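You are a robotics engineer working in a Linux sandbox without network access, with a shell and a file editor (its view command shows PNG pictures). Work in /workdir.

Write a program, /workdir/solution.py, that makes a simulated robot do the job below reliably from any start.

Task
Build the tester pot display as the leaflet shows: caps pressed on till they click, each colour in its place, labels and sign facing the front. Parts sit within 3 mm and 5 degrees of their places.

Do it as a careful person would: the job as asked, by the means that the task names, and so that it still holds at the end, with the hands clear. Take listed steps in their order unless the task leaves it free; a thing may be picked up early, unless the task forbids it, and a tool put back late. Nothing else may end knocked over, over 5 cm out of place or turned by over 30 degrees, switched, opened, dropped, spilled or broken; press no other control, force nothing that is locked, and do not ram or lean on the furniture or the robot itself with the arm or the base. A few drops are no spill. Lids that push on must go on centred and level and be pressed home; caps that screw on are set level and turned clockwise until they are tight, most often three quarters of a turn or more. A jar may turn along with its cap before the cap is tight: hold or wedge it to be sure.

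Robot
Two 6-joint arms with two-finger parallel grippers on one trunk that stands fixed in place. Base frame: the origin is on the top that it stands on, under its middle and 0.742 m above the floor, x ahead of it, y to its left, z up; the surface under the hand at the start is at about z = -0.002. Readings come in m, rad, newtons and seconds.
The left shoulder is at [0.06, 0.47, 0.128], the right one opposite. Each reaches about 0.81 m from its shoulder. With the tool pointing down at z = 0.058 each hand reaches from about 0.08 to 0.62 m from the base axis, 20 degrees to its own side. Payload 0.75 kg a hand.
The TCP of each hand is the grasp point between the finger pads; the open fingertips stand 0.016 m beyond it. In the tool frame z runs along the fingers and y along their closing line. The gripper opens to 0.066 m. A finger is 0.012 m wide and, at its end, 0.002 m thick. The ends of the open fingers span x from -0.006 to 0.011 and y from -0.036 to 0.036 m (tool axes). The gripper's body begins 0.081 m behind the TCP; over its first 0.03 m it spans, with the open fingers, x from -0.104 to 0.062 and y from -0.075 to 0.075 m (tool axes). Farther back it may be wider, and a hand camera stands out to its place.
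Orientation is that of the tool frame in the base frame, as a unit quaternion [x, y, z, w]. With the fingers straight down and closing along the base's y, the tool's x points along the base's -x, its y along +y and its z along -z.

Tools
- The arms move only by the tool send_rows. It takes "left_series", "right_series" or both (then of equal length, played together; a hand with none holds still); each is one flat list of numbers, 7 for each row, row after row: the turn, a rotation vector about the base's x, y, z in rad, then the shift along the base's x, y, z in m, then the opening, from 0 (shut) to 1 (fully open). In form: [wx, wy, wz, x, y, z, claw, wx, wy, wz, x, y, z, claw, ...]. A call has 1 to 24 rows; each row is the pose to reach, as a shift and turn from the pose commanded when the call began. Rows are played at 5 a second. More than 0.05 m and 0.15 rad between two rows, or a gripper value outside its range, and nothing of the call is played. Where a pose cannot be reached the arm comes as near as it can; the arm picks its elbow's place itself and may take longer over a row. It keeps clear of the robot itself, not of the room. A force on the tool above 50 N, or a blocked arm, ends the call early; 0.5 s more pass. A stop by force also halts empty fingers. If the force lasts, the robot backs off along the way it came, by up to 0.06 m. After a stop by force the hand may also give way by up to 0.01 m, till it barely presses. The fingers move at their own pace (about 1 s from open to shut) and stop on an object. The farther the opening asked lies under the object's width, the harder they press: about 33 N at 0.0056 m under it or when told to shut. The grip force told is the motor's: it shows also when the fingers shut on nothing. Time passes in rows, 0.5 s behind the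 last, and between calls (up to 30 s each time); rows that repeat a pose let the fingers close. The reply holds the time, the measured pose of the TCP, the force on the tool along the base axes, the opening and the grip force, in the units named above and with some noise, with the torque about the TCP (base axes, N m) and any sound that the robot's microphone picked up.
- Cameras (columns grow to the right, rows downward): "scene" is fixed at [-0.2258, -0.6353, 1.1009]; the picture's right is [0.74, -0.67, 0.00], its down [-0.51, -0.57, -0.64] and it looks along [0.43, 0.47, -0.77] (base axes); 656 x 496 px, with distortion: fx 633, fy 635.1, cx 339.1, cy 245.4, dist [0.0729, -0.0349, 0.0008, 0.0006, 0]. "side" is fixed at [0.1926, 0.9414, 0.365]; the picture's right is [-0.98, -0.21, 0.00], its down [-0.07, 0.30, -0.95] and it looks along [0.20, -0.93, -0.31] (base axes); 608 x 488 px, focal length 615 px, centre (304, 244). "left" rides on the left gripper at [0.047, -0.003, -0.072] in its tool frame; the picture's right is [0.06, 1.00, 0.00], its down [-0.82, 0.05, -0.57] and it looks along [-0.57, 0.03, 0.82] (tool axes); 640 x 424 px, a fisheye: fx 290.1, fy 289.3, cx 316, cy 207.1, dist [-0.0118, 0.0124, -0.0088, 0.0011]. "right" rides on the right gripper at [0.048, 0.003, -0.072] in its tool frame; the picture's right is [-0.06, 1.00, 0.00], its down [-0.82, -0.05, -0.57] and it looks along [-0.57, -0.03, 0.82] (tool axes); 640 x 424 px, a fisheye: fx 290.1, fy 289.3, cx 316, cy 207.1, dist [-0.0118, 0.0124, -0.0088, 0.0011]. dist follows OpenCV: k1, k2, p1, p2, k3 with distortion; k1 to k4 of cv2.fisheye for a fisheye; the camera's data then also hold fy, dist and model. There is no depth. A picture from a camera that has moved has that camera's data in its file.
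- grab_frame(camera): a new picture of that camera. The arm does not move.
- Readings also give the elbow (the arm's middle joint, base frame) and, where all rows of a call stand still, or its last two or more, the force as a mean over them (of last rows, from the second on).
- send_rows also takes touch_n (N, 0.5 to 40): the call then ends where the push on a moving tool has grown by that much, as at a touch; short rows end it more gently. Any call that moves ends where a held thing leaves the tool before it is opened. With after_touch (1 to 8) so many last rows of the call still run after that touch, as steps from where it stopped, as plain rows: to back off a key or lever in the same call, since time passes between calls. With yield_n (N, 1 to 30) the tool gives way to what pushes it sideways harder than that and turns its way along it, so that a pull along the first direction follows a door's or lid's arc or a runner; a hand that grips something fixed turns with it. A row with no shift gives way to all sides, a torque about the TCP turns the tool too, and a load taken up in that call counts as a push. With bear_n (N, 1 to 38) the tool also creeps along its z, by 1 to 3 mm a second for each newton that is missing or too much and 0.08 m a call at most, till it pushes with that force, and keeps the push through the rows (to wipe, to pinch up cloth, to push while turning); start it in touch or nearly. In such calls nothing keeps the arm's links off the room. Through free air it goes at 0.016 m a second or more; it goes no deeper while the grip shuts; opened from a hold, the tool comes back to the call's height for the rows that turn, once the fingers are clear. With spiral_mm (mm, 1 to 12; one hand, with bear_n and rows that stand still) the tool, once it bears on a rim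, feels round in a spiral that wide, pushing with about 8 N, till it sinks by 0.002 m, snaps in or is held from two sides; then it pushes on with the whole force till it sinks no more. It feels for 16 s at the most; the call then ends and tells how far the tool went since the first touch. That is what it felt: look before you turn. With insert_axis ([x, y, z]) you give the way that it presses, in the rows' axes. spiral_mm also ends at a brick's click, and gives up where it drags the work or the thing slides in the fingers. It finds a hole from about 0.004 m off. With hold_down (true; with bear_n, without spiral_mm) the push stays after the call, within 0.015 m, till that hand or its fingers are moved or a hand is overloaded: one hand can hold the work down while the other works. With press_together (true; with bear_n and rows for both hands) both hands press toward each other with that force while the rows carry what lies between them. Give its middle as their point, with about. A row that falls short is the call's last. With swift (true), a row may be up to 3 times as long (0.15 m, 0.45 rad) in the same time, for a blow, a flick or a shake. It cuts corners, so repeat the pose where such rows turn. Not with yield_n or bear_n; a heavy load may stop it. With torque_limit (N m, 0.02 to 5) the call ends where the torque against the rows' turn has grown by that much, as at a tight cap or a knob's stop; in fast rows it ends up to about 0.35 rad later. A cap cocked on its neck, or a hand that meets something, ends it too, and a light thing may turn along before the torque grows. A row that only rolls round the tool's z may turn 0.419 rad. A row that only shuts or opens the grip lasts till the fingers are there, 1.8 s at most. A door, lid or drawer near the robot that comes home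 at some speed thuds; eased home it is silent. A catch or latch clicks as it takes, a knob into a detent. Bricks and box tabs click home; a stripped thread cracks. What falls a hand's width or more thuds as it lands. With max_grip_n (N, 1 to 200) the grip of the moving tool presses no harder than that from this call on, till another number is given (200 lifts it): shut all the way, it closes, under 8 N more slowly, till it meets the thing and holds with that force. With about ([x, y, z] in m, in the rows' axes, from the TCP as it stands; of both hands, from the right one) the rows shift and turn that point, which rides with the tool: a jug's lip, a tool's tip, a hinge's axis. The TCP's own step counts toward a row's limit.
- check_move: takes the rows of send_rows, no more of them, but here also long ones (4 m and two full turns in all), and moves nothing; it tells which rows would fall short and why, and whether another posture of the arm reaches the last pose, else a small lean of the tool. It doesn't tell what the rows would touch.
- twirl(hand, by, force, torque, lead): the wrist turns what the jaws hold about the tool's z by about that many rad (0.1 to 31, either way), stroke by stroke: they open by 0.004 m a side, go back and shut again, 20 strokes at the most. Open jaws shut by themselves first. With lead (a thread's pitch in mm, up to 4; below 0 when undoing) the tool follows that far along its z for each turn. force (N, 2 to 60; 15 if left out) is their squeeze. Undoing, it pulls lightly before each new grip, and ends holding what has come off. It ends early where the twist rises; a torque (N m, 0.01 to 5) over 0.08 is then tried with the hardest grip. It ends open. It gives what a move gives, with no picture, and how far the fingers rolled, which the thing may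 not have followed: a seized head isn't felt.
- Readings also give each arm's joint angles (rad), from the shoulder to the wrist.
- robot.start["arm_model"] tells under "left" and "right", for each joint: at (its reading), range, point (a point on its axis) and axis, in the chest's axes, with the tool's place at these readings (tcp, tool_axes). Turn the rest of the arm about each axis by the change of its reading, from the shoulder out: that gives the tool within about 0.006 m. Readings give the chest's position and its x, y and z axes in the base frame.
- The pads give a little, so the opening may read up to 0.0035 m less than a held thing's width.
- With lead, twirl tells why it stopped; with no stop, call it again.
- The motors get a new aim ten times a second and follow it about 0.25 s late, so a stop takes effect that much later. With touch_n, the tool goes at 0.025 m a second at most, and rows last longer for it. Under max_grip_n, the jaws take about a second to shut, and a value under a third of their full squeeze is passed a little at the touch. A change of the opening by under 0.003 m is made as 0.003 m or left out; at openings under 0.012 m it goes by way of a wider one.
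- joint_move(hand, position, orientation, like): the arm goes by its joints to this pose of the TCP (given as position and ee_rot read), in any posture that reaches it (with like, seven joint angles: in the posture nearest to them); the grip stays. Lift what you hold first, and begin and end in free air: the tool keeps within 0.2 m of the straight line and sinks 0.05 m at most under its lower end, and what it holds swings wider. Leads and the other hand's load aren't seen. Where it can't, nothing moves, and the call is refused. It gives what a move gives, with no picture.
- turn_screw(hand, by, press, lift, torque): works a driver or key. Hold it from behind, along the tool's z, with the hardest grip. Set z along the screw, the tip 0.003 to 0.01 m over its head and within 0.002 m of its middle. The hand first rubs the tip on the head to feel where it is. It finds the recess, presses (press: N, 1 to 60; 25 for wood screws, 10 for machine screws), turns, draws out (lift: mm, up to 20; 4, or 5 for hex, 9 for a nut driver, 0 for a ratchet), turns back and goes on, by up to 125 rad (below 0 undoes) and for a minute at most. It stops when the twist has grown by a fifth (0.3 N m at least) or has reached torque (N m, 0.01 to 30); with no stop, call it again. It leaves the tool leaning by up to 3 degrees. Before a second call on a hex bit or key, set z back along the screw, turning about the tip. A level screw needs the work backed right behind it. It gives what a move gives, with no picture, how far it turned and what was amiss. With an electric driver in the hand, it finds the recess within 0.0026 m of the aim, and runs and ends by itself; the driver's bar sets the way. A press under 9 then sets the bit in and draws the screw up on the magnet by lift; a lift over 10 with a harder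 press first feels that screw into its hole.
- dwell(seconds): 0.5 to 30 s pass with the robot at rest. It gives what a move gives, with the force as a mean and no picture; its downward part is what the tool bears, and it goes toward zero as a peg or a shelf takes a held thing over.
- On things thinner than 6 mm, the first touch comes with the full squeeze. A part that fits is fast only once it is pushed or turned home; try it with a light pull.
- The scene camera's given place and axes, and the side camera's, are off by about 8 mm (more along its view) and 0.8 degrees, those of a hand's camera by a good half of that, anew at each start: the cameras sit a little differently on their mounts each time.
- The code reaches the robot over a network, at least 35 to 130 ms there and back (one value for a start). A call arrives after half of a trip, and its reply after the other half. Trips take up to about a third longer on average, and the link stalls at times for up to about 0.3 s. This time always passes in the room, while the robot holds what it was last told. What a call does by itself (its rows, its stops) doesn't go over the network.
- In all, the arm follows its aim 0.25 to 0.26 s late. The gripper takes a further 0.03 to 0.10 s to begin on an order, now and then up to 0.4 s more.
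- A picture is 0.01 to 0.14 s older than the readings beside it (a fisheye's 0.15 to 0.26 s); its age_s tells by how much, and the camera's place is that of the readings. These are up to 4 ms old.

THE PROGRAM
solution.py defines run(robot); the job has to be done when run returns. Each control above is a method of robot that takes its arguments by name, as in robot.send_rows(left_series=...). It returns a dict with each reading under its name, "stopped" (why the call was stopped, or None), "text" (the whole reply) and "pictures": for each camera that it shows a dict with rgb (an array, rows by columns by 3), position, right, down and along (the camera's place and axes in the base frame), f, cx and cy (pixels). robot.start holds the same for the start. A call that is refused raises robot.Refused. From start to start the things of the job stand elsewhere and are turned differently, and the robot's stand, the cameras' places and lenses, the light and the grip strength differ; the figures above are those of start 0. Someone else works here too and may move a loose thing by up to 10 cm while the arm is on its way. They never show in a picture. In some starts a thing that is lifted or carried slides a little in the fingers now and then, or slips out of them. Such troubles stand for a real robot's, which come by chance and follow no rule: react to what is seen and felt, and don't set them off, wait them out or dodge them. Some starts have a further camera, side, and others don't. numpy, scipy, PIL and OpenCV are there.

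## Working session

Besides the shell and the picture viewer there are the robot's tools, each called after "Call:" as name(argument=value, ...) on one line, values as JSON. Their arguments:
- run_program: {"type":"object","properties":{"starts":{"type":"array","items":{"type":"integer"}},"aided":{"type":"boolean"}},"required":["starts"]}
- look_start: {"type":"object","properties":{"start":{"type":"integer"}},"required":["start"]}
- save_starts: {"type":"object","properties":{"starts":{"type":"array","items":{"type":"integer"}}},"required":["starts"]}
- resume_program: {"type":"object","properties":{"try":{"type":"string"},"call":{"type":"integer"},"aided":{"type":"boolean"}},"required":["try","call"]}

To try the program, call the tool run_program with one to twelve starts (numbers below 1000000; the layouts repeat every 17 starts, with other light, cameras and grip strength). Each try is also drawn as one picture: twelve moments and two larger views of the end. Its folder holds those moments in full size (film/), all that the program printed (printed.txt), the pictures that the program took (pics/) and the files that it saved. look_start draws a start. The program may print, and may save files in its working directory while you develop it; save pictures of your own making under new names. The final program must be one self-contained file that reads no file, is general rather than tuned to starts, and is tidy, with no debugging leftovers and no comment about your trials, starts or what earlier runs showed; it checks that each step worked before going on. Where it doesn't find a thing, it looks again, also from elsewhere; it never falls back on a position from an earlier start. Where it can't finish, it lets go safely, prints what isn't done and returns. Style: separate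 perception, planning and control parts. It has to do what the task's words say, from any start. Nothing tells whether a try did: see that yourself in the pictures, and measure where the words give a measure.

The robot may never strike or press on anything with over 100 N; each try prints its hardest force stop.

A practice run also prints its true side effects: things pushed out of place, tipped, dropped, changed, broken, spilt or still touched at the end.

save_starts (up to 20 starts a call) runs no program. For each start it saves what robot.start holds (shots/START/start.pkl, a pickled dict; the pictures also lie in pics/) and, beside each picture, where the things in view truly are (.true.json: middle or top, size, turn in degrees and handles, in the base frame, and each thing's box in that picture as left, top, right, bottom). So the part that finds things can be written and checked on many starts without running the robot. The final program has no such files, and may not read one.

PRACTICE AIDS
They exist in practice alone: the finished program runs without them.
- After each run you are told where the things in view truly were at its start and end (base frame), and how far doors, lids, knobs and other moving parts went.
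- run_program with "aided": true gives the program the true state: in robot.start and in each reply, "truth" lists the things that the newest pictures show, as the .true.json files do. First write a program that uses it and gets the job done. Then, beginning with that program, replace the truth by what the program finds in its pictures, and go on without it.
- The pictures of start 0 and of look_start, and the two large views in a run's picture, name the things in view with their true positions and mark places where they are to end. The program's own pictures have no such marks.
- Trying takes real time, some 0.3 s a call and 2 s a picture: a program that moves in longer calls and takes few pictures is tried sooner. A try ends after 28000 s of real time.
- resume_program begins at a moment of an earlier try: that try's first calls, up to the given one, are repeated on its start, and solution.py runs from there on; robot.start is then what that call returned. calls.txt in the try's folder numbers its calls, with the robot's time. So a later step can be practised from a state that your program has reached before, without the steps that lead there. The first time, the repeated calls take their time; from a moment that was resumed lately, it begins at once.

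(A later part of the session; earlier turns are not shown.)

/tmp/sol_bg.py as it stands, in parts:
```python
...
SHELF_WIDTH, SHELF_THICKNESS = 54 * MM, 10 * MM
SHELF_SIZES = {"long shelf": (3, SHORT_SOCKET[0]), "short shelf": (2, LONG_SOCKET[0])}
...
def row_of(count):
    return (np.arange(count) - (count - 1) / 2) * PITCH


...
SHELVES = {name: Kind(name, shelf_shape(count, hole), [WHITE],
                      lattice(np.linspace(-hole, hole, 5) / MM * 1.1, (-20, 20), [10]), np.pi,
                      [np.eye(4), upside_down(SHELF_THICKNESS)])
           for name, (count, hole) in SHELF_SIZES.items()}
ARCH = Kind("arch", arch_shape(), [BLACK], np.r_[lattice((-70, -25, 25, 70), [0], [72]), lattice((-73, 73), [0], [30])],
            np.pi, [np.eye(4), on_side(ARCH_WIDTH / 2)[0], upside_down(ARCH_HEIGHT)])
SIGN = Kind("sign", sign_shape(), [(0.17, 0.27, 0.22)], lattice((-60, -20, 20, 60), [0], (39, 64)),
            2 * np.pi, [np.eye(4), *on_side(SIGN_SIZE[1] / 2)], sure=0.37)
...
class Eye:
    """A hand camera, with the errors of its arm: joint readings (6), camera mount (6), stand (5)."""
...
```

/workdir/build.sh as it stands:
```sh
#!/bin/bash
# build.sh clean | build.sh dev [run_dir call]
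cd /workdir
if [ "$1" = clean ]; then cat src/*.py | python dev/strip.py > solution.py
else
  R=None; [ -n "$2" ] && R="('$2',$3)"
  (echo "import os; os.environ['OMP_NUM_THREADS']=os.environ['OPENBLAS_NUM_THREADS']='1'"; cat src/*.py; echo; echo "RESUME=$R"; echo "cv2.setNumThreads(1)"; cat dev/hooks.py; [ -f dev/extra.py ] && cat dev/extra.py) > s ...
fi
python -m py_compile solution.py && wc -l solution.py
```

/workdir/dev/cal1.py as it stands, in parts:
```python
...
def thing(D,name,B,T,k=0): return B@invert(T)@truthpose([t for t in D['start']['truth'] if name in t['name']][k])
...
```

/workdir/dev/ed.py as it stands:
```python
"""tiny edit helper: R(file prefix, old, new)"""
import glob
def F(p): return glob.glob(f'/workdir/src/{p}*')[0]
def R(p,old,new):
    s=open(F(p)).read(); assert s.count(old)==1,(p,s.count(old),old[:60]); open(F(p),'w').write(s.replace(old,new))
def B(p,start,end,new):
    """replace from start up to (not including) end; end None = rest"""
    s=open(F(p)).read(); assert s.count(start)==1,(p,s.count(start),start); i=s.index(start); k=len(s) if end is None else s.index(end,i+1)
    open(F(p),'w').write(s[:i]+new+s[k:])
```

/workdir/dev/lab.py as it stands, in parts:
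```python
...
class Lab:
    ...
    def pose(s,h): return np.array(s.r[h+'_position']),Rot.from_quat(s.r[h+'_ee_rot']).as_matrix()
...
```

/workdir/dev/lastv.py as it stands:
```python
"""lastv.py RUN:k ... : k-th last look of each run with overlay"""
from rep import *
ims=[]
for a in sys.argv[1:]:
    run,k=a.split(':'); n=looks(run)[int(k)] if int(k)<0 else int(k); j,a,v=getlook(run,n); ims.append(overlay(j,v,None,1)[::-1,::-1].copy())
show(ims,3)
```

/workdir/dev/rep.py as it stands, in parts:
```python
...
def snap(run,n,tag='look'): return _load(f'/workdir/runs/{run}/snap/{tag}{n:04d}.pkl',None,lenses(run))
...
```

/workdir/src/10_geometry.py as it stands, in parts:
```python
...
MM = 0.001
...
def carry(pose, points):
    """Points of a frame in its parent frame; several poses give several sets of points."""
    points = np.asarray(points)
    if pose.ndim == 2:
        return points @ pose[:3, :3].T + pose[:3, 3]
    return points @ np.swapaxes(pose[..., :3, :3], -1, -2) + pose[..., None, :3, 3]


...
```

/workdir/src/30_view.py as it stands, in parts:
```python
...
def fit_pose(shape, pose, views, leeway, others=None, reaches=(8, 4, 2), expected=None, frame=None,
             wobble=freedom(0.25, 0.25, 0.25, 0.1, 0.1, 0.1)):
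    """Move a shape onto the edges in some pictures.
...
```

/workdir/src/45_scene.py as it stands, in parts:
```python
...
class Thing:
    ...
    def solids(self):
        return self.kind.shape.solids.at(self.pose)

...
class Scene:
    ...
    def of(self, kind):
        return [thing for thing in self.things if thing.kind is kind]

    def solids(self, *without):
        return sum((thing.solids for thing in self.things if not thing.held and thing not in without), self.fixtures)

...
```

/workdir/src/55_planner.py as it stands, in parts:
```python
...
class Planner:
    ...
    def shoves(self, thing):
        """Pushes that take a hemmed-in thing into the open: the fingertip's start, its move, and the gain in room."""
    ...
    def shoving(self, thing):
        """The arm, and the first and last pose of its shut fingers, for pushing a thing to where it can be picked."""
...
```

```bash
cd /workdir && cat src/50_grips.py src/55_planner.py
```

```text
# ======================================================================================
# Planning: the hand's room and the ways to hold each kind of thing
# ======================================================================================

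def finger_points(gap):
    """Points on the edges of both fingers, in the tool frame."""
    depth = np.array([16.4, 10, 3, -5, -14, -24, -35])
    back = 14 - depth
    inner, outer = np.maximum(0.1 * back + 0.2, 0), np.maximum(2.7 + 0.44 * back, 2)
    near, far = 8.9 + 0.2 * back, -2.2 - 0.36 * back
    points = np.vstack([np.c_[x, y, depth] for x in (near, far) for y in (inner, outer)]
                       + [np.c_[(near + far) / 2, outer, depth]]) * MM + [0, gap / 2, 0]
    return np.r_[points, points * [1, -1, 1]]


def hand_balls(gap):
    """Centres and radii of balls that cover the rest of the hand, in the tool frame."""
    half = gap / 2 / MM
    pairs = [(14, half + 19, -52, 17), (-12, half + 19, -50, 15), (-20, half + 22, -70, 17), (8, half + 26, -74, 16),
             (-12, 58, -98, 19), (12, 58, -98, 19), (0, 24, -101, 21), (-92, 11, -103, 19), (-66, 11, -103, 20),
             (-84, 8, -130, 21), (0, 28, -135, 28), (48, 6, -86, 16)]
    balls = np.array([(x, side * y, z, radius) for x, y, z, radius in pairs for side in (-1, 1)]
                     + [(0, 0, -101, 21), (-36, 0, -112, 26), (28, 0, -108, 22), (0, 0, -170, 34)]) * MM
    return balls[:, :3], balls[:, 3]


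class Grips:
    """The holds on a kind that keep the hand's body off it. Each row has those that its symmetry makes alike."""

    def __init__(self, kind, width, alike, options):
        self.kind, self.width = kind, width
        self.open_gap, self.narrow_gap, self.tight_gap = (min(width + room * MM, FULL_GAP) for room in (18, 10, 4))
        self.symmetries = turn(2, np.arange(alike) * 2 * np.pi / alike)
        poses, costs = (np.array(column) for column in zip(*options))
        centres, radii = hand_balls(width)
        clear = kind.shape.solids.clearances(carry(poses, centres), radii) > 3 * MM
        self.holds, self.costs = self.symmetries @ poses[clear, None], costs[clear]

    @property
    def righting(self):
        """Which rows can take a round thing that lies on its side, and stand it up."""
        lying = self.kind.rests[1] @ self.holds
        from_above = (np.abs(lying[..., 2, 1]) < 0.05) & (lying[..., 2, 2] < -0.6) & (self.holds[..., 2, 2] < -0.5)
        return from_above.any(1)

    def settled(self, hold):
        """A hold as it is once the thing is lifted: the thin sign lies flat between the pads."""
        if self.kind is not SIGN:
            return hold
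        pads = hold @ shift(*PADS) * [[1, 0, 1, 1], [0, 1, 0, 0], [1, 0, 1, 1], [0, 0, 0, 1]]
        across, along = unit(pads[..., :3, 1]), unit(pads[..., :3, 2])
        pads[..., :3, :3] = np.stack([np.cross(across, along), across, along], -1)
        return pads @ shift(*-PADS)


def holds(spots, tilts, ways=(0,), slants=(0,)):
    """Tool poses in a thing's frame, each with a cost, for spots (x, z, cost) in millimetres and angles in degrees."""
    spots = [(side * x, z, cost) for x, z, cost in spots for side in ((-1, 1) if x else (1,))]
    return [(shift(x * MM, 0, z * MM) @ turn(2, way * DEG) @ turn(1, -tilt * DEG) @ turn(0, slant * DEG)
             @ DOWNWARD @ shift(*-PADS), cost + min((tilt / 70) ** 2, 2) + 0.6 * abs(slant))
            for (x, z, cost), tilt, way, slant in itertools.product(spots, tilts, ways, slants)]


ABOVE, ASIDE, BELOW = both_ways(0, 10, 20, 30, 42, 55), both_ways(70, 90, 110) + [-125, 145], [-160, 160, 180]
GRIPS = {grips.kind: grips for grips in (
    Grips(POT, 42 * MM, 1, holds([(0, 45, 0)], ABOVE + ASIDE, range(0, 360, 12))
          + holds([(0, 10, 1)], ASIDE + BELOW, range(0, 360, 45))),
    Grips(CAP, 2 * CAP_RADIUS, 30, holds([(0, 12.5, 0)], ABOVE) + holds([(0, 9, 0)], ASIDE)),
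    Grips(ARCH, ARCH_WIDTH, 2, holds([(0, 74, 0), (25, 74, 0.8), (50, 74, 2.5)], ABOVE + both_ways(70))
          + holds([(73, 15, 5), (73, 42, 5)], both_ways(70, 90, 110), [90])),
    Grips(SIGN, SIGN_SIZE[1], 1, holds([(0, 57, 0), (30, 57, 0.5), (60, 57, 1.5)], ABOVE + both_ways(70, 90),
                                       (0, 180), both_ways(0, 4, 8, 13, 19, 25))),
    *(Grips(kind, SHELF_WIDTH, 2, holds([(0, 11, 0), (20, 11, 1.2), (40, 11, 4)], ABOVE)
            + holds([(20, 1, 0), (40, 1, 1)], BELOW)) for kind in SHELVES.values()),
    *(Grips(POSTS[name], 2 * POST_RADIUS, 30, holds([(0, top / MM - 8, 0), (0, top / MM - 18, 0.2)], ABOVE + ASIDE)
            + holds([(0, 8, 0.3), (0, 0.45 * top / MM, 0.3)], ASIDE))
      for name, (top, _) in POST_SIZES.items()))}


# ======================================================================================
# Planning: grasps, staging places, viewpoints and paths
# ======================================================================================

@dataclass
class Transfer:
    """Pick a thing with one arm and take it to its goal, to a staging place, or to the other hand."""
    side: str
    hold: np.ndarray
    cost: float
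    stage: np.ndarray = None
    other_hold: np.ndarray = None


class Awkward(Setback):
    """A thing cannot go to its place in the way that it is held."""


class Planner:
    """Chooses holds, places and postures by their cost, which is infinite for one that cannot be used."""

    BACK_OFF, RISE = 50 * MM, 35 * MM

    def __init__(self, scene, arms):
        self.scene, self.arms = scene, arms
        self.random = np.random.default_rng(0)

    def obstacles(self, side, *without, right_now=False):
        """What an arm has to keep off. By the time it moves, the other arm is at home, unless that holds something."""
        other = self.arms[OTHER_SIDE[side]]
        solids = self.scene.solids(*without) + self.scene.clutter
        if other.held and other.held not in without:
            solids += other.held.solids
        return solids + arm_solids(other.linkage, other.joints if other.held or right_now else other.home)

    # ---- how good a posture is

    def strain(self, side, tools):
        """Joint angles for tool poses, and a cost that grows toward the arm's limits."""
        linkage = self.arms[side].linkage
        joints = linkage.solve(tools)
        room = np.minimum(joints - linkage.LOWEST, linkage.HIGHEST - joints)
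        cost = (np.maximum(1 - room / [0.3, 0.3, 0.45, 0.3, 0.3, 0.3], 0) ** 2).sum(-1) + (joints[..., 3] / 2.2) ** 2
        return joints, np.where(linkage.allows(joints), cost, np.inf)

    def clearance(self, side, joints, gap, obstacles, load=None):
        """Least distance of the arm, with any load's points, from the obstacles, the table and the robot itself."""
        linkage = self.arms[side].linkage
        upper, fore, tools = linkage.frames(joints)
        centres, radii = hand_balls(gap)
        fingers, hand = carry(tools, finger_points(gap)), carry(tools, centres)
        forearm = carry(fore, np.linspace(0, linkage.FOREARM, 8)[:, None] * UP)
        upper_arm = carry(upper, np.linspace(0.05, 0.3, 6)[:, None] * UP)
        bodies = [(fingers, 0.0), (hand, radii), (forearm, 33 * MM)]
        bodies += [] if load is None else [(carry(tools, load), 0.0)]
        room = [obstacles.clearances(*body) for body in bodies]
        room += [(points[..., 2] - radius).min(1) - self.scene.table + (4 * MM if points is fingers else 0)
                 for points, radius in bodies]
        wide = centres[:, 0] < -0.05
        for link, body, radius in ((forearm[:, :6], hand[:, wide], 36 * MM), (upper_arm, hand, 55 * MM)):
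            room.append(np.linalg.norm(link[:, None] - body[:, :, None], axis=-1).min((1, 2)) - radius)
        rail_ends = carry(tools, lattice([0], (-58, 58), [-60]))
        room.append(np.linalg.norm(rail_ends - linkage.shoulder + 28 * MM * UP, axis=-1).min(1) - 146 * MM)
        room.append(np.linalg.norm(rail_ends[..., :2], axis=-1).min(1) - 95 * MM)
        return np.min(room, 0)

    def hold_costs(self, side, thing, tools, gap, least=2.5 * MM):
        """Cost of each tool pose for taking or leaving a thing: with the way in, and the way up."""
        shape, tools = tools.shape[:-2], tools.reshape(-1, 4, 4)
        obstacles = self.obstacles(side, thing)
        ways = [tools, tools @ shift(z=-self.BACK_OFF / 2), shift(z=self.RISE) @ tools, tools @ shift(z=-self.BACK_OFF)]
        postures = [self.strain(side, way) for way in ways]
        costs = np.max([cost for _, cost in postures], 0) + (np.arccos(-tools[:, 2, 2].clip(-1, 1)) / (75 * DEG)) ** 2
        room = np.full(len(tools), np.inf)
        for joints, _ in postures:
            live = np.flatnonzero(np.isfinite(costs) & (room > least))
            room[live] = np.minimum(room[live], self.clearance(side, joints[live], gap, obstacles))
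        costs += 2 * np.maximum(1 - room / (12 * MM), 0) ** 2
        return np.where(room > least, costs, np.inf).reshape(shape)

    # ---- getting a thing from where it is to where it belongs

    def seat_costs(self, side, thing, tools, least=2.5 * MM):
        """Cost of each tool pose for leaving a thing. Over the display, the hand's camera should see the base."""
        base, eye = self.scene.base.pose, self.arms[side].eye
        marks = carry(invert(shift(z=self.RISE) @ tools.reshape(-1, 4, 4) @ eye.mount), carry(base, BASE.probes))
        seen = (sample(eye.disc, eye.lens.project(marks)) > 0).mean(-1).reshape(tools.shape[:-2])
        over_base = np.linalg.norm(tools[..., :2, 3] - base[:2, 3], axis=-1) < BASE.reach
        blindness = 5 * over_base * np.maximum(1 - 2 * seen, 0) ** 2
        stretch = 3 * np.isinf(self.strain(side, shift(z=50 * MM) @ tools)[1])
        return self.hold_costs(side, thing, tools, GRIPS[thing.kind].narrow_gap, least) + blindness + stretch

    def pick_costs(self, side, thing, tools):
        """For the open, narrow and tight gap: the cost of each tool pose for picking a thing up."""
        grips = GRIPS[thing.kind]
        return {gap: self.hold_costs(side, thing, tools, gap, least) + extra for gap, least, extra in
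                ((grips.open_gap, 2.5 * MM, 0), (grips.narrow_gap, 2.5 * MM, 2), (grips.tight_gap, 0, 12))}

    def opening(self, side, thing, hold):
        """How far to open the fingers for a pick: less where the room is tight."""
        costs = self.pick_costs(side, thing, thing.pose @ hold)
        return next((gap for gap in costs if np.isfinite(costs[gap])), min(costs))

    def transfer(self, thing, goal, shunned=()):
        """The best next pick for a thing, if there is any; `shunned` lists (side, tool pose) of picks that failed."""
        grips, starts, ends = GRIPS[thing.kind], {}, {}
        start = shift(z=0 if thing.upright else 2 * MM) @ thing.pose
        for side in self.arms:
            starts[side] = np.min([*self.pick_costs(side, thing, start @ grips.holds).values()], 0)
            starts[side] += grips.costs[:, None]
            for tool in (tool for failed_side, tool in shunned if failed_side == side):
                starts[side] += 3.0 * (np.abs(thing.pose @ grips.holds - tool).max((-1, -2)) < 0.3)
            ends[side] = self.seat_costs(side, thing, goal @ grips.settled(grips.holds)).min(1)
        blind = np.inf if thing.kind is POT and not thing.faced else 0
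        plans = [self.choose(side, grips, starts[side] + ends[side][:, None] + blind) for side in self.arms]
        ends = {side: costs + grips.costs for side, costs in ends.items()}
        if min(plan.cost for plan in plans) > 4 and thing.kind not in (SIGN, ARCH):
            plans += self.stagings(thing, starts, ends)
        if min(plan.cost for plan in plans) > {SIGN: 4, ARCH: 4, CAP: np.inf}.get(thing.kind, 9):
            plans += self.hand_overs(thing, starts, ends)
        if min(plan.cost for plan in plans) == np.inf and thing.kind.period == 0 and not thing.upright:
            ends = {side: np.where(grips.righting, np.minimum(costs, 6), np.inf) for side, costs in ends.items()}
            plans += self.stagings(thing, starts, ends, lying=True)
        plan = min(plans, key=lambda each: each.cost)
        return replace(plan, hold=invert(thing.pose) @ start @ plan.hold) if np.isfinite(plan.cost) else None

    @staticmethod
    def choose(side, grips, costs):
        return Transfer(side, grips.holds.reshape(-1, 4, 4)[costs.argmin()], costs.min())

    @staticmethod
    def best_rows(costs, count=24):
        return np.argsort(costs)[:min(count, np.isfinite(costs).sum())]

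    def free_places(self, thing, lying=False, count=10):
        """Poses on the bare table, with room round them, as near as may be to both arms."""
        kind, spots = thing.kind, self.scene.bare_spots
        points = np.c_[spots, np.full(len(spots), self.scene.table + 12 * MM)]
        obstacles = self.scene.solids(thing) + self.scene.clutter
        room = obstacles.distance(points)
        far = np.array([np.linalg.norm(spots - arm.linkage.shoulder[:2], axis=1) for arm in self.arms.values()])
        unwanted = np.maximum(far.max(0), 0.52) + np.maximum(0.3 - far.min(0), 0) - 2 * np.minimum(room, 0.07)
        unwanted[(room < 35 * MM) | (spots[:, 0] < 70 * MM)] = np.inf
        yaws = np.arange(0, 360 / (1 if lying else len(GRIPS[kind].symmetries)), 15 if kind.period else 24) * DEG
        places = []
        while len(places) < count and np.isfinite(unwanted.min(initial=np.inf)):
            spot = spots[unwanted.argmin()]
            unwanted[np.linalg.norm(spots - spot, axis=1) < 45 * MM] = np.inf
            poses = shift(*spot, self.scene.table) @ turn(2, yaws) @ kind.rests[lying]
            poses = poses[obstacles.clearances(carry(poses, kind.skin), 0.0) > 12 * MM]
            places += [poses] if len(poses) else []
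        return np.concatenate(places) if places else np.zeros((0, 4, 4))

    def stagings(self, thing, starts, ends, lying=False):
        """Picks that set a thing on the table, where another grip or the other arm takes it on."""
        grips, places = GRIPS[thing.kind], self.free_places(thing, lying, 30 if lying else 10)
        options = grips.holds[:, ::(len(grips.symmetries) + 1) // 2 if lying else 1]
        first, second = {}, np.full(len(places), 12.0 if not thing.upright else np.inf)
        for side in self.arms:
            rows = self.best_rows(starts[side].min(1))
            leaving = self.hold_costs(side, thing, places[:, None, None] @ options[rows], grips.narrow_gap)
            first[side] = rows, leaving.min(2) + starts[side].min(1)[rows]
            rows = self.best_rows(ends[side])
            taking = self.hold_costs(side, thing, places[:, None, None] @ options[rows], grips.open_gap)
            second = np.minimum(second, (taking.min(2) + ends[side][rows]).min(1, initial=np.inf))
        plans = []
        for side, (rows, costs) in first.items():
            costs = costs + second[:, None]
            if costs.size:
                place, row = np.unravel_index(costs.argmin(), costs.shape)
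                hold = grips.holds[rows[row], starts[side][rows[row]].argmin()]
                plans.append(Transfer(side, hold, 2.5 + 0.7 * costs.min(), places[place]))
        return plans

    def place_aside(self, side):
        """A place for the thing that an arm holds: on the table, or else where it was taken from."""
        arm, thing = self.arms[side], self.arms[side].held
        grips, places = GRIPS[thing.kind], np.r_[[thing.origin], self.free_places(thing)]
        costs = self.hold_costs(side, thing, places[:, None] @ grips.symmetries @ arm.hold, grips.narrow_gap, least=0)
        costs[0] += -20 if thing.kind is SIGN else 20
        if not np.isfinite(costs.min()):
            raise Setback(f"there is no place to put the {thing.name} aside")
        return places[costs.min(1).argmin()]

    def meeting_places(self, thing):
        """Poses in the air between the arms; for a thing that has to be turned over, also on its side."""
        pitches = (0,) if thing.upright else both_ways(0, 45, 90)
        x, y, z, yaw, pitch = combinations((0.2, 0.3), (-0.15, 0, 0.15), (0.2, 0.26), range(0, 360, 30), pitches)
        places = shift(x, y, z) @ turn(2, yaw * DEG) @ turn(1, pitch * DEG)
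        places = places[self.scene.solids(thing).clearances(carry(places, thing.kind.skin), 0.0) > 25 * MM]
        return self.random.permutation(places)[:200]

    @staticmethod
    def hand_distances(first, second, gap):
        """How far apart two hands are, for each pair out of two lists of holds."""
        centres, radii = hand_balls(gap)
        points = np.r_[centres, finger_points(gap)]
        radii = np.r_[radii + 5 * MM, np.full(len(points) - len(radii), 2 * MM)]
        return np.array([[(cdist(one, other) - radii - radii[:, None]).min() for other in carry(second, points)]
                         for one in carry(first, points)])

    def hand_overs(self, thing, starts, ends):
        """Picks that bring a thing to where the other hand can take it in the air."""
        grips, places, plans = GRIPS[thing.kind], self.meeting_places(thing), []
        options = grips.holds.reshape(-1, 4, 4)
        aloft = grips.settled(options)
        for giver, taker in itertools.permutations(self.arms):
            start, end = starts[giver].ravel(), np.repeat(ends[taker], len(grips.symmetries))
            given, taken = self.best_rows(start, 200), self.best_rows(end + self.random.random(len(end)), 200)
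            apart = self.hand_distances(aloft[given], aloft[taken], grips.width).reshape(len(given), len(taken))
            pairs = start[given, None] + end[taken] + np.where(apart > 6 * MM, 20 * MM / np.abs(apart), np.inf)
            rows, columns = (self.best_rows(pairs.min(axis, initial=np.inf), 70) for axis in (1, 0))
            if not len(rows) or not len(places):
                continue
            giving, taking = (self.hold_costs(side, thing, places[:, None] @ aloft[chosen], grips.open_gap)
                              for side, chosen in ((giver, given[rows]), (taker, taken[columns])))
            costs = giving[:, :, None] + taking[:, None] + pairs[np.ix_(rows, columns)]
            place, row, column = np.unravel_index(costs.argmin(), costs.shape)
            plans.append(Transfer(giver, options[given[rows[row]]], 3 + 0.7 * costs.min(), places[place],
                                  aloft[taken[columns[column]]]))
        return plans

    def placing(self, side, thing, hold, goal):
        """Of the poses that look like the goal, the one that this hold reaches best."""
        goals = goal @ GRIPS[thing.kind].symmetries
        costs = self.seat_costs(side, thing, goals @ hold, least=-MM)
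        swing = np.abs(self.arms[side].linkage.solve(goals @ hold) - self.arms[side].joints).max(1)
        if not np.isfinite(costs.min()):
            raise Awkward(f"the {thing.name} cannot be set down from this hold")
        return goals[(costs + 0.1 * swing).argmin()]

    def shoves(self, thing):
        """Pushes that take a hemmed-in thing into the open: the fingertip's start, its move, and the gain in room."""
        skin, obstacles = carry(thing.pose, thing.kind.skin), self.scene.solids(thing) + self.scene.clutter
        room, offsets = obstacles.distance(skin), skin - thing.middle
        for way, length in itertools.product(turn(2, np.arange(0, 360, 15) * DEG)[:, :3, 0], (30 * MM, 60 * MM)):
            rooms = np.array([obstacles.distance(skin + run * way) for run in np.linspace(0, length, 7)])
            gain = rooms[-1].clip(0, 0.08).mean() - room.clip(0, 0.08).mean()
            if gain < 5 * MM or rooms.min() < np.clip(room.min(), -4 * MM, 3 * MM) - MM:
                continue
            if thing.kind in SHELVES.values() and thing.upright:
                recess = min(row_of(SHELF_SIZES[thing.name][0]), key=abs)
                tip = carry(thing.pose, [recess, 0, SHELF_THICKNESS - 4.5 * MM]) + 8 * MM * way
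            else:
                in_line = np.abs(offsets @ np.cross(UP, way)) < 12 * MM
                tip = thing.middle + ((offsets[in_line] @ way).min() - 0.3 * np.ptp(skin[:, 2]) - 10 * MM) * way
                tip[2] = skin[:, 2].min() + 4 * MM
            yield tip, (length + 8 * MM) * way, gain

    def shoving(self, thing):
        """The arm, and the first and last pose of its shut fingers, for pushing a thing to where it can be picked."""
        yaw, tilt = combinations(range(0, 360, 30), both_ways(0, 15, 30)) * DEG
        hands, options = hand_pose(0, 0, 0, yaw, tilt) @ shift(*-FINGERTIP), []
        for (tip, move, gain), side in itertools.product(self.shoves(thing), self.arms):
            tools = shift(*(tip + np.outer([0, 0.5, 1], move)).T)[:, None] @ hands
            costs = self.hold_costs(side, thing, tools, 0.0).max(0) - gain / (5 * MM)
            if thing.kind not in SHELVES.values():
                costs[thing.solids.clearances(carry(tools[0], finger_points(0)), 0.0) < MM] = np.inf
            options.append((costs.min(), side, *tools[::2, costs.argmin()]))
        cost, *plan = min(options, key=lambda option: option[0], default=[np.inf])
        if np.isinf(cost) or thing.kind is SIGN:
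            raise Setback(f"no way was found to take the {thing.name} to its place")
        return plan

    def pressing(self, cap):
        """The arm, the tool's pose on a cap and the point of the shut fingertips with which to press it."""
        way, tilt = combinations(range(0, 360, 15), both_ways(0, 10, 20, 30, 42)) * DEG
        tips = FINGERTIP + np.outer(np.sign(tilt), [3.9 * MM, 0, 0])
        holds = shift(z=CAP_HEIGHT) @ turn(2, way) @ turn(1, -tilt) @ DOWNWARD @ shift(*-tips.T)
        tools = cap.pose @ holds
        costs = {side: self.hold_costs(side, cap, tools, 0.0) + (tilt / (30 * DEG)) ** 2 + 0.3 * arm.parked
                 + 0.1 * np.abs(arm.linkage.solve(tools) - arm.joints).max(1) for side, arm in self.arms.items()}
        side = min(costs, key=lambda each: costs[each].min())
        if not np.isfinite(costs[side].min()):
            raise Setback("the cap cannot be reached for pressing")
        return side, holds[costs[side].argmin()], tips[costs[side].argmin()]

    # ---- looking

    def viewpoint(self, points, distance, normals=None, earlier=(), without=()):
        """An arm and a posture from which its camera sees most of some points, from a new direction."""
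        target, options = points.mean(0), []
        way, tilt, reach = combinations(range(0, 360, 15), (0, 18, 36, 52), (1, 1.3, 1.7))
        busy = sum((arm_solids(arm.linkage, arm.joints) for arm in self.arms.values() if arm.held), Solids())
        hiding = self.scene.solids(*without) + busy
        unseen = box([0, -1, -1], [1, 1, max((thing.kind.height for thing in self.scene.lost), default=-0.1)])
        for side in [side for side, arm in self.arms.items() if not arm.held]:
            arm = self.arms[side]
            sight = arm.eye.mount[:3, 3] + distance * reach[:, None] * [-np.sin(17 * DEG), 0, np.cos(17 * DEG)]
            tools = shift(*target) @ turn(2, way * DEG) @ turn(1, -tilt * DEG) @ DOWNWARD @ shift(*-sight.T)
            joints, costs = self.strain(side, tools)
            costs += 1.5 * (reach - 1) + ((tilt - 22) / 45) ** 2 + 0.15 * np.abs(joints - arm.joints).max(1)
            costs += 0.6 * arm.parked
            cameras = tools @ arm.eye.mount
            eyes, pixels = cameras[:, :3, 3], arm.eye.lens.project(carry(invert(cameras), points))
            framed = sample(arm.eye.clear_of_fingers(FULL_GAP), pixels) / 255
            for view in earlier:
                costs += 3 * np.maximum(unit(eyes - target) @ unit(view.eye - target) - 0.6, 0) / 0.4
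            live, obstacles = self.best_rows(costs, 120), self.obstacles(side) + unseen + busy.at(shift(z=-45 * MM))
            for index in live[self.clearance(side, joints[live], FULL_GAP, obstacles) > 18 * MM]:
                seen = ~hiding.hide(eyes[index], points) * framed[index]
                if normals is not None:
                    seen *= np.clip(2 * (unit(eyes[index] - points) * normals).sum(1) - 0.2, 0, 1)
                options.append((costs[index] + 5 * (1 - seen.mean()), side, joints[index]))
        if not options:
            raise Setback("no camera can be brought near that place")
        return min(options, key=lambda option: option[0])[1:]

    # ---- moving

    def raised(self, side, joints, height):
        linkage = self.arms[side].linkage
        lifted = linkage.solve(shift(z=height) @ linkage.tool(joints))
        return lifted if linkage.allows(lifted) else joints + np.array([0, -2.5, 1, 0, 0.5, 0]) * height

    def path(self, side, goal, gap):
        """Postures to go through, in straight lines of the joints, from where an arm is to a goal."""
        arm, obstacles = self.arms[side], self.obstacles(side, right_now=True)
        load = carry(invert(arm.hold), arm.held.kind.skin) if arm.held else None
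        start, heights = arm.joints, (0, 0.04, 0.09, 0.15, 0.22)
        ends = self.clearance(side, np.array([start, goal]), gap, obstacles, load)
        routes = [[self.raised(side, end, height) for end, height in ((start, first), (goal, second)) if height]
                  for first, second in itertools.product(heights, heights)]
        for _ in range(150):
            first, second = (self.raised(side, end, self.random.choice(heights)) for end in (start, goal))
            middle = first + self.random.random(6) * (second - first) + self.random.normal([0, -0.3, 0, 0, 0, 0], 0.35)
            routes.append([first, middle, second])
        routes = [np.array([start, *vias, goal]) for vias in routes if all(arm.linkage.allows(via) for via in vias)]
        weights = np.array([1, 1, 1, 0.5, 0.5, 0.4])
        routes.sort(key=lambda each: (np.abs(np.diff(each, axis=0) * weights).max(1) + 0.3).sum())
        for berth, route in itertools.product((22 * MM, 9 * MM), routes):
            joints = np.vstack([np.linspace(a, b, int(np.abs((b - a) * weights).max() / 0.025) + 2)
                                for a, b in zip(route, route[1:])])
            steps = np.abs(np.diff(joints, axis=0) * weights).max(1) * 0.4
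            run = np.r_[0, np.cumsum(steps)]
            margin = (np.minimum(ends[0] + 0.12 * run, ends[1] + 0.12 * (run[-1] - run)) - 2 * MM).clip(None, berth)
            if all((self.clearance(side, joints[part], gap, obstacles, load) >= margin[part]).all()
                   for part in (slice(0, None, 5), slice(None))):
                return [via for before, via in zip(route, route[1:]) if np.abs(via - before).max() > 1e-3]
        raise Setback(f"no clear way was found for the {side} arm")
```

```bash
cd /workdir/dev && python lastv.py 045_start71:1054 045_start71:1058 045_start71:1066 045_start71:1074 045_start71:1089 045_start71:1151; cd ..; awk '/STEP arch/{f=1} f' runs/045_start71/trace.txt | grep -v "lower\|display\|support" | cut -c1-150 | sed -n 18,45p; for r in runs/040*; do echo $r $(awk '/STEP arch/{f=1} /STEP sign/{f=0} f' $r/trace.txt | grep "track\|held" | awk '{printf "%s ", ($3=="track"? $7 $11 : $4 $7)}' | cut -c1-150); done
```

```text
1130 1463s   height [13.2 10.5]
1136 1469s   held 0.66 0.67 128 [-0.5 -0.1 0.1 -0.1 0.1 -0.0] [-0.7 -0.1 0.2 -0.1 0.2 -0.0] 
1145 1475s   held 0.66 0.66 128 [-0.2 -0.1 0.1 -0.1 -0.1 0.0] [-0.3 -0.1 0.1 -0.1 -0.1 0.0] 
1145 1475s   height [13.3 9.8]
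1151 1481s   held 0.66 0.66 128 [-0.2 -0.0 0.1 -0.0 -0.1 -0.0] [-0.3 -0.1 0.2 -0.0 -0.1 -0.0] 
1161 1489s   held 0.67 0.66 128 [-0.2 -0.1 0.1 -0.1 -0.1 -0.0] [-0.0 -0.0 0.1 -0.0 -0.2 0.0] 
1161 1489s   height [12.7 9.5]
1167 1495s   held 0.67 0.67 130 [0.0 -0.0 0.0 -0.0 -0.1 -0.0] [0.1 0.0 -0.0 -0.0 -0.0 0.0] 
1177 1502s   held 0.66 0.66 130 [0.1 -0.0 -0.1 0.0 -0.0 0.0] [0.0 -0.0 0.1 0.0 -0.2 -0.0] 
1177 1502s   height [12.9 9.7]
1183 1508s   held 0.66 0.67 130 [-0.2 -0.0 -0.0 -0.0 0.0 0.0] [-0.3 -0.0 0.0 -0.0 0.0 0.0] 
1193 1516s   held 0.65 0.65 130 [0.1 -0.0 0.0 0.0 -0.3 0.0] [0.2 -0.0 0.1 0.0 -0.5 -0.0] 
1193 1516s   height [12.5 9.0]
1199 1522s   held 0.66 0.66 130 [0.2 0.0 -0.0 0.0 -0.2 -0.0] [0.3 0.0 -0.1 0.0 -0.1 -0.0] 
1208 1529s   held 0.66 0.66 130 [-0.0 -0.0 -0.0 -0.0 -0.3 -0.0] [0.1 -0.0 -0.0 -0.0 -0.4 -0.0] 
1208 1529s   height [12.7 9.5]
1210 1531s SETBACK the arch does not go into its place
1217 1540s   held 0.64 0.64 130 [-0.2 -0.1 0.1 0.0 -0.2 -0.0] [-0.2 -0.1 0.1 -0.0 -0.3 -0.0] 
1221 1544s   held 0.64 0.64 131 [-0.1 -0.0 0.1 -0.0 -0.0 -0.0] [-0.2 -0.0 0.1 -0.0 -0.0 -0.0] 
1226 1547s   held 0.65 0.65 131 [0.0 -0.0 0.0 -0.0 -0.0 -0.0] [-0.0 -0.0 0.1 0.0 -0.1 -0.0] 
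1226 1547s   height [-0.9 -0.9]
1230 1553s snapshot cpu 50
1230 1553s STEP arch right 0.6   tilt 30
1234 1556s   track arch score 0.59 (0.73 0.53 0.45) moved [2.7 -0.3 0.6 0.1 -0.0 1.2]
1238 1560s   track arch score 0.55 (0.66 0.51 0.46) moved [0.2 0.0 0.4 0.0 0.1 -0.0]
1240 1562s   gap 18.2 hold off [-2.3 0.1 1.6 -0.1 0.3 0.1]
1246 1571s   held 0.62 0.66 146 [-5.2 0.4 1.0 -1.1 -0.5 -0.3] [-1.9 0.3 5.3 -1.4 0.2 -0.4] 
1250 1574s   held 0.69 0.72 175 [-1.2 -0.1 1.6 -0.2 0.7 -0.1] [3.0 -0.1 4.3 -0.2 0.7 -0.1] 
runs/040_start48 (0.70[-0.6 (0.64[-0.6 send_rowsrow thewas (0.88[-0.4 (0.83[-0.0 0.78[-1.1 (0.81[-3.0 (0.76[3.2 0.74[-0.3 0.75[-0.7 0.75[-0.4
runs/040_start49 (0.76[-0.1 (0.74[-0.8 0.68[0.0 0.66[-0.4 0.68[-0.1
runs/040_start50 (0.72[-0.0 (0.67[0.3 0.64[0.5 0.64[0.2 0.61[0.2
runs/040_start51 (0.75[-0.4 (0.74[0.3 0.68[-3.9 0.68[-3.6 0.72[-0.0
runs/040_start52 (0.77[-0.2 (0.75[0.4 0.63[-2.0 0.73[0.1 0.73[0.2
runs/040_start53 (0.72[-0.8 (0.66[0.7 0.65[1.1 0.64[0.2 0.64[0.0
runs/040_start54 (0.72[-0.7 (0.68[-0.0 0.69[-0.1 (0.70[1.4 (0.65[0.8 0.60[-0.8 0.60[-0.8 0.65[-1.1
runs/040_start55 (0.75[0.7 (0.69[-0.0 0.67[0.4 0.68[0.2 0.68[0.0
runs/040_start56 (0.83[0.4 (0.77[-0.4 0.74[1.0 0.73[-0.6 0.66[-2.3 0.72[-0.2 0.74[0.0 0.74[-0.4 0.73[-0.0 0.74[-0.5 0.72[-0.2
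runs/040_start57 (0.72[-0.7 (0.71[0.3 0.69[-0.2 0.69[-0.1 0.68[0.2
runs/040_start58 (0.78[0.2 (0.79[-0.4 0.59[1.4 0.59[0.3 0.59[-0.1
runs/040_start59 (0.77[-0.8 (0.75[0.7 0.78[0.4 0.78[0.1 0.77[-0.2
```

View /workdir/view/a.png

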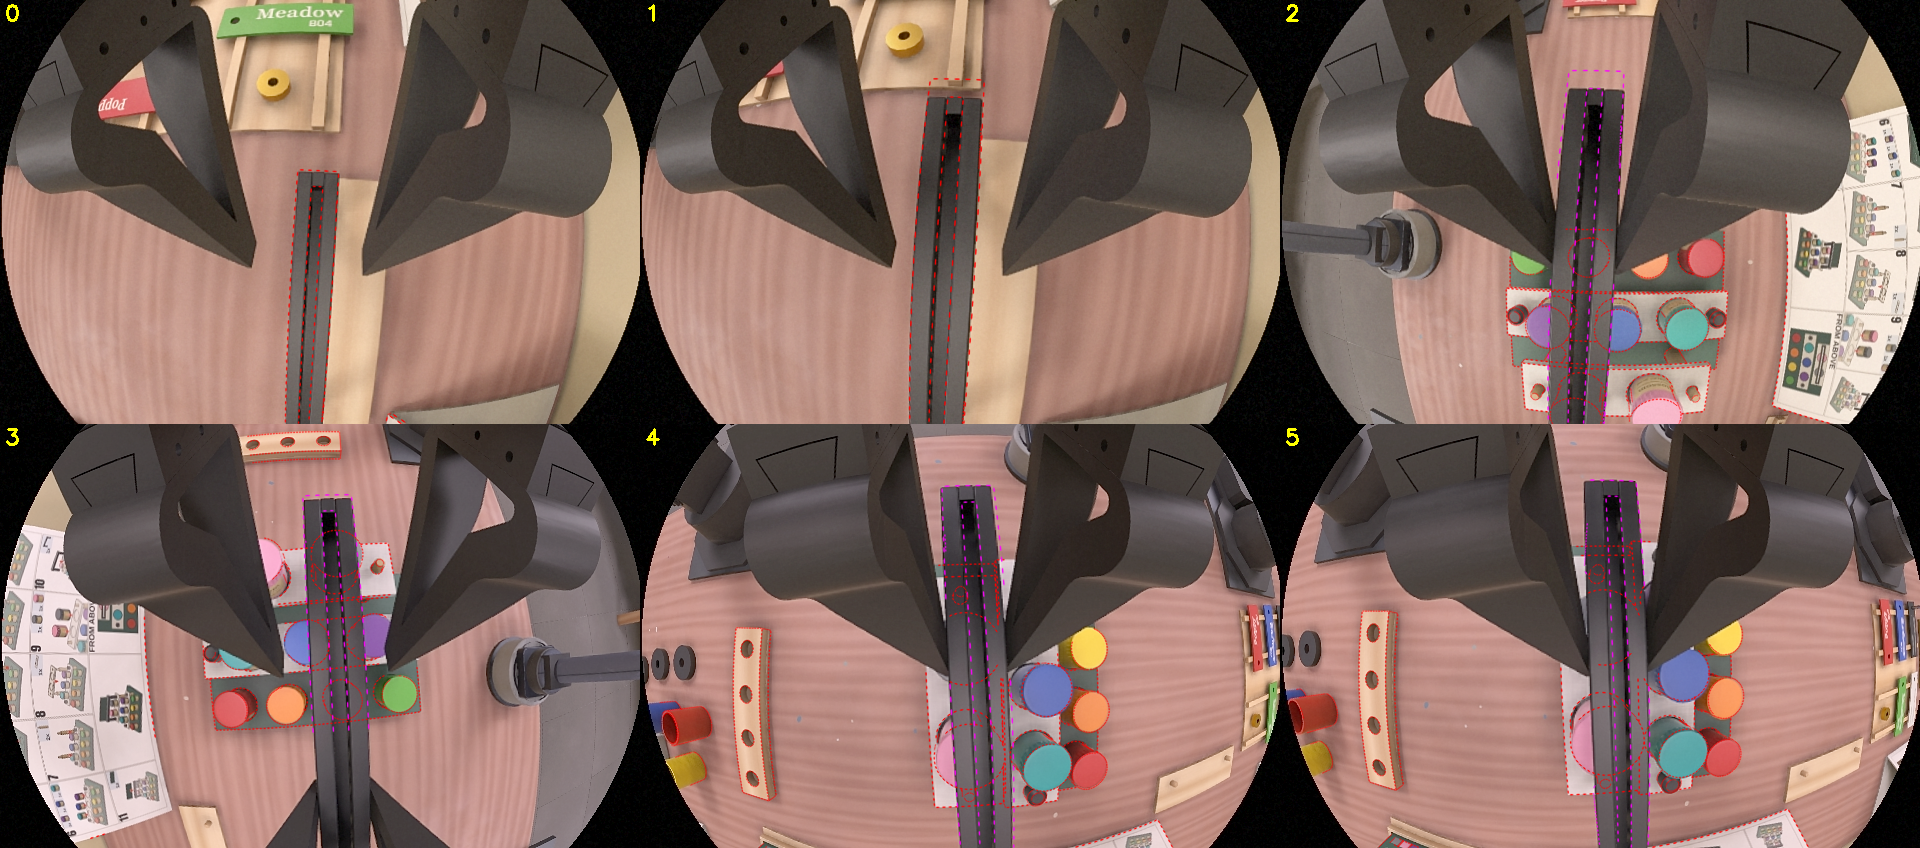

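```bash
cd /workdir; sed -n '/^def arch_shape/,/^def sign_shape/p' src/25_kit.py; sed -n '/^class EdgeEvidence/,/^def edge_field/p' src/30_view.py
```

```text
def arch_shape():
    shape = Shape(tone=-1, spacing=4 * MM)
    shape.add_box(169 * MM, ARCH_WIDTH, 63.3 * MM, ARCH_HEIGHT)
    for side in (-1, 1):
        shape.add_drum(9.1 * MM, 0, 63.3 * MM, side * LONG_SOCKET[0], rims=(-1,))
        ends = [(x, side * 2.6 * MM, ARCH_HEIGHT) for x in (-77 * MM, 77 * MM)]
        shape.line(*ends, UP, UP, darker=(0, -side, 0))
        ends = [(side * 77 * MM, y, ARCH_HEIGHT) for y in (-2.6 * MM, 2.6 * MM)]
        shape.line(*ends, UP, UP, darker=(-side, 0, 0))
    return shape


def sign_shape():
class EdgeEvidence:
    """Where a picture has edges close to those of a shape at a given pose."""

    CHOICES = 3

    def __init__(self, shape, pose, view, others, reach):
        points, pieces, darker = shape.outline(carry(invert(pose), view.eye))
        seen = view.shows(carry(pose, points), others)
        points, pieces, darker = points[seen], pieces[seen], darker[seen]
        moved = view.project(carry(pose, points + 1e-4 * np.r_[np.zeros((1, 3)), np.eye(3)][:, None]))
        self.pixels, slopes = moved[0], (moved[1:] - moved[0]) / 1e-4
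        along = np.einsum("nk,kni->ni", pieces, slopes)
        self.normals = unit(along)[:, ::-1] * [1, -1]
        pull = np.einsum("kni,ni->nk", slopes, self.normals)
        self.jacobian = np.c_[pull, np.cross(points, pull)]
        self.weights = np.minimum(np.linalg.norm(along, axis=1) / 4, 1)
        self.offsets, self.strengths = self._search(view, np.sign((pull * darker).sum(1)), reach)

    def _search(self, view, darker, reach):
        steps = np.arange(-reach - 2, reach + 2.1, 0.5)
        lines = self.pixels[:, None] + steps[:, None] * self.normals[:, None]
        beside = 1.2 * (self.normals[:, ::-1] * [1, -1])[:, None]
        profile = sum(sample(view.rgb, lines + k * beside).astype(np.float32) for k in (-1, 0, 1)) / 3
        profile = (profile[:, :-2] + profile[:, 1:-1] + profile[:, 2:]) / 3
        change = profile[:, 4:] - profile[:, :-4]
        grey = change.mean(-1)
        size = np.sqrt(grey ** 2 + 1.5 * ((change - grey[..., None]) ** 2).sum(-1))
        size = np.where(darker[:, None] * grey > 0, 0.15 * size, size)
        usable = sample(view.clear, lines[:, 4:-4]) > 254
        before, peak, after = size[:, :-2], size[:, 1:-1], size[:, 2:]
        floor = 2.5 + 0.035 * profile[:, 3:-3].mean(-1)
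        strength = np.where((peak >= before) & (peak > after) & usable, peak ** 2 / (peak ** 2 + floor ** 2), 0)
        strength *= np.sqrt(peak / (peak.max(1, keepdims=True, initial=0) + 1e-6))
        place = steps[4:-4] + 0.25 * (before - after) / np.minimum(before - 2 * peak + after, -1e-6)
        best = np.argsort(-strength, 1)[:, :self.CHOICES]
        strength = np.take_along_axis(strength, best, 1)
        return np.where(strength > 0, np.take_along_axis(place, best, 1), 0), strength

    def match(self, twist, spread):
        """For each sample, how far the likeliest edge lies from it and how much that counts."""
        misses = self.offsets - (self.jacobian @ twist)[:, None]
        trust = self.strengths / (1 + (misses / spread) ** 2) ** 2
        rows, best = np.arange(len(misses)), trust.argmax(1)
        return misses[rows, best], trust[rows, best] * self.weights

    def equations(self, twist, spread, wobble):
        """Normal equations of the pose, loosened by how much the camera's own pose may wobble."""
        misses, trust = self.match(twist, spread)
        weighted = self.jacobian.T * trust / max(0.5 * spread, 0.7) ** 2
        matrix = weighted @ self.jacobian
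        loosen = np.linalg.inv(np.eye(6) + matrix * wobble ** 2)
        return loosen @ matrix, loosen @ (weighted @ misses)


@dataclass
class Fit:
    """A fitted pose. `amount` counts the edge samples in view, and `support` is the share of them that were found."""
    pose: np.ndarray
    information: np.ndarray
    support: float
    amount: float

    @property
    def refuted(self):
        """Whether edges that should show clearly are not there."""
        return self.support < 0.4 * (self.amount - 8) / (self.amount + 3)

    @property
    def covariance(self):
        return np.linalg.inv(self.information + np.eye(6))

    def spread(self, point=(0, 0, 0)):
        """Uncertainty of a point of the thing, along the thing's axes."""
        lever = np.c_[np.eye(3), np.cross(np.eye(3), point).T]
        return np.sqrt(np.diag(lever @ self.covariance @ lever.T))


def freedom(x, y, z, about_x, about_y, about_z):
    """How far a pose may be off, in millimetres and degrees."""
    return np.array([x * MM, y * MM, z * MM, about_x * DEG, about_y * DEG, about_z * DEG])


def fit_pose(shape, pose, views, leeway, others=None, reaches=(8, 4, 2), expected=None, frame=None,
             wobble=freedom(0.25, 0.25, 0.25, 0.1, 0.1, 0.1)):
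    """Move a shape onto the edges in some pictures.

    `leeway` tells how far it may be from the expected pose, along the axes of `frame`
    (by default its own). `reaches` are the distances in pixels over which edges are sought, round by round.
    """
    expected = pose if expected is None else expected
    frame = expected if frame is None else frame
    for reach in reaches:
        evidence = [EdgeEvidence(shape, pose, view, others, reach) for view in views]
        evidence = [each for each in evidence if len(each.weights) > 3]
        local = invert(frame) @ pose
        adjoint = np.kron(np.eye(2), local[:3, :3])
        adjoint[:3, 3:] = np.cross(local[:3, 3], local[:3, :3].T).T
        prior = adjoint / leeway[:, None]
        strayed = to_twist(invert(frame) @ pose @ invert(expected) @ frame) / leeway
        twist, information = np.zeros(6), np.zeros((6, 6))
        for spread in np.geomspace(reach, max(0.4 * reach, 1.2), 5):
            terms = [each.equations(twist, spread, wobble) for each in evidence]
            information = sum((matrix for matrix, _ in terms), np.zeros((6, 6)))
            pull = sum(vector for _, vector in terms) - prior.T @ (strayed + prior @ twist)
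            twist = twist + np.linalg.solve(information + prior.T @ prior, pull)
        pose = pose @ from_twist(twist)
    amount = sum(each.weights.sum() for each in evidence)
    found = sum(each.match(twist, 2.0)[1].sum() for each in evidence)
    return Fit(pose, (information + information.T) / 2, found / (amount + 3), amount)


def edge_field(view, blur):
```

```bash
cd /workdir/dev && python - <<'E'
from ed import *
R('45','''        kept, moved = (fit_pose(shape, start, [view], leeway, expected=pose, frame=pads, wobble=Eye.STEADY / 2)
''','''        views, others = ([view, front], self.solids()) if front else ([view], None)
        kept, moved = (fit_pose(shape, start, views, leeway, others, expected=pose, frame=pads, wobble=Eye.STEADY / 2)
''')
R('70','''"""The hand that holds the sign sees it edge on, so the other hand's camera watches from the front."""''','''"""A hand sees the arch or the sign that it holds edge on, so the other's camera watches from the front."""''')
R('70','''        if step.support == "arch":
''','''        if step.kind in (ARCH, SIGN) and step.support != "table":
''')
R('55','''            if thing.kind in SHELVES.values() and thing.upright:
                recess = min(row_of(SHELF_SIZES[thing.name][0]), key=abs)
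                tip = carry(thing.pose, [recess, 0, SHELF_THICKNESS - 4.5 * MM]) + 8 * MM * way
            else:
''','''            if thing.kind in SHELVES.values() and thing.upright:
                recess = min(row_of(SHELF_SIZES[thing.name][0]), key=abs)
                tip = carry(thing.pose, [recess, 0, SHELF_THICKNESS - 4.5 * MM]) + 8 * MM * way
            elif thing.kind in SHELVES.values() and thing.pose[2, 2] < -0.99:
                tip = thing.middle + 0.6 * thing.kind.reach * (way @ thing.pose[:3, 0]) * thing.pose[:3, 0]
            else:
''')
E
cat ../src/48_leaflet.py | sed -n 1,75p; cat > t23.py <<'E'
from rep import *
j=snap('045_start62',832,'step'); t=j.scene.of(SHELVES['short shelf'])[0]; P=j.planner
for tip,m,g in P.shoves(t): print(tip/MM,m/MM,g/MM)
print(P.shoving(t))
E
python t23.py; cd ..; ./build.sh dev 045_start71 1049; ls runs/045_start71/snap | grep step | tail -5
```

```text
# ======================================================================================
# Planning: the leaflet's steps
# ======================================================================================

SIGN_SLANT = 4 * DEG


@dataclass(eq=False)
class Step:
    """A part's seat on the base, the part that carries it, and how far it goes in."""
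    name: str
    kind: Kind
    seat: np.ndarray
    support: str
    depth: float
    rest: np.ndarray = field(default_factory=lambda: np.eye(4))

    @property
    def feet(self):
        """The points of the part that first meet its seat."""
        half = {SHELVES["long shelf"]: SHORT_SOCKET[0], SIGN: SIGN_SIZE[0] / 2}.get(self.kind, LONG_SOCKET[0])
        return np.zeros((1, 3)) if self.kind.period == 0 else np.array([[-half, 0, 0], [half, 0, 0]])

    def way_in(self, seat, level, shoulder):
        """The part's pose at a height above its seat. The sign goes in corner first, then along to the slot's end."""
        if self.support != "arch":
            return seat @ shift(z=level)
        levels, toward_arm = np.array([0, 5.3, 10, 13]) * MM, np.copysign(1, carry(invert(seat), shoulder)[0])
        return (seat @ shift(toward_arm * np.interp(level, levels, [0, 2, 2, -3.5]) * MM, 0, level)
                @ turn(1, toward_arm * np.interp(level, levels, [0, 1, 1, 1]) * SIGN_SLANT))

    @property
    def play(self):
        """How far to the side to feel for the seat, where the part does not go in."""
        return {SIGN: 0.8 * MM, POT: 3 * MM}.get(self.kind, 1.8 * MM)

    @property
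    def drop(self):
        """How high over its seat the part may be let go, as it is then guided the rest of the way."""
        return 8 * MM if self.kind is SIGN else np.clip(self.depth - 12 * MM, 3 * MM, 8 * MM)

    @property
    def pushes(self):
        """How often to push on where the part stalls; the sign has no chamfer that would lead it in."""
        return 2 if self.kind is SIGN else 3


def leaflet_steps():
    """What the leaflet shows, in its order. Seats are poses in the frame of the display's base."""
    def pots(names, y, z, support):
        return [Step(name, POT, shift(x, y, z - RECESS_DEPTH), support, RECESS_DEPTH)
                for name, x in zip(names, row_of(len(names)))]

    def pair(kind, socket, z, support, depth):
        return [Step(kind.name, kind, shift(side * socket[0], socket[1], z), support, depth) for side in (-1, 1)]

    def single(kind, y, z, support, depth):
        return [Step(kind.name, kind, shift(0, y, z), support, depth)]

    names, foot = list(PAINTS), BASE_SIZE[2] - SOCKET_DEPTH
    low, high = (foot + shoulder + SHELF_THICKNESS for shoulder, _ in POST_SIZES.values())
    short_peg, long_peg = (height - shoulder for shoulder, height in POST_SIZES.values())
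    return (pots(names[:4], FRONT_ROW, BASE_SIZE[2], "base")
            + pair(POSTS["short post"], SHORT_SOCKET, foot, "base", SOCKET_DEPTH)
            + single(SHELVES["long shelf"], SHORT_SOCKET[1], low - SHELF_THICKNESS, "base", short_peg)
            + pair(CAP, SHORT_SOCKET, low, "long shelf", short_peg - SHELF_THICKNESS)
            + pots(names[4:7], SHORT_SOCKET[1], low, "long shelf")
            + pair(POSTS["long post"], LONG_SOCKET, foot, "base", SOCKET_DEPTH)
            + single(SHELVES["short shelf"], LONG_SOCKET[1], high - SHELF_THICKNESS, "base", long_peg)
            + pots(names[7:], LONG_SOCKET[1], high, "short shelf")
            + single(ARCH, LONG_SOCKET[1], high, "short shelf", long_peg - SHELF_THICKNESS)
            + single(SIGN, LONG_SOCKET[1], high + ARCH_HEIGHT - SLOT_DEPTH, "arch",
                     SLOT_DEPTH + SIGN_SLANT * SIGN_SIZE[0] / 2))
2951 solution.py
step1035.pkl
step1049.pkl
step1230.pkl
step1280.pkl
step1329.pklTraceback (most recent call last):
  File "/workdir/dev/t23.py", line 4, in <module>
    print(P.shoving(t))
          ~~~~~~~~~^^^
  File "/workdir/src/55_planner.py", line 266, in shoving
    raise Setback(f"no way was found to take the {thing.name} to its place")
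pt.Setback: no way was found to take the short shelf to its place
```

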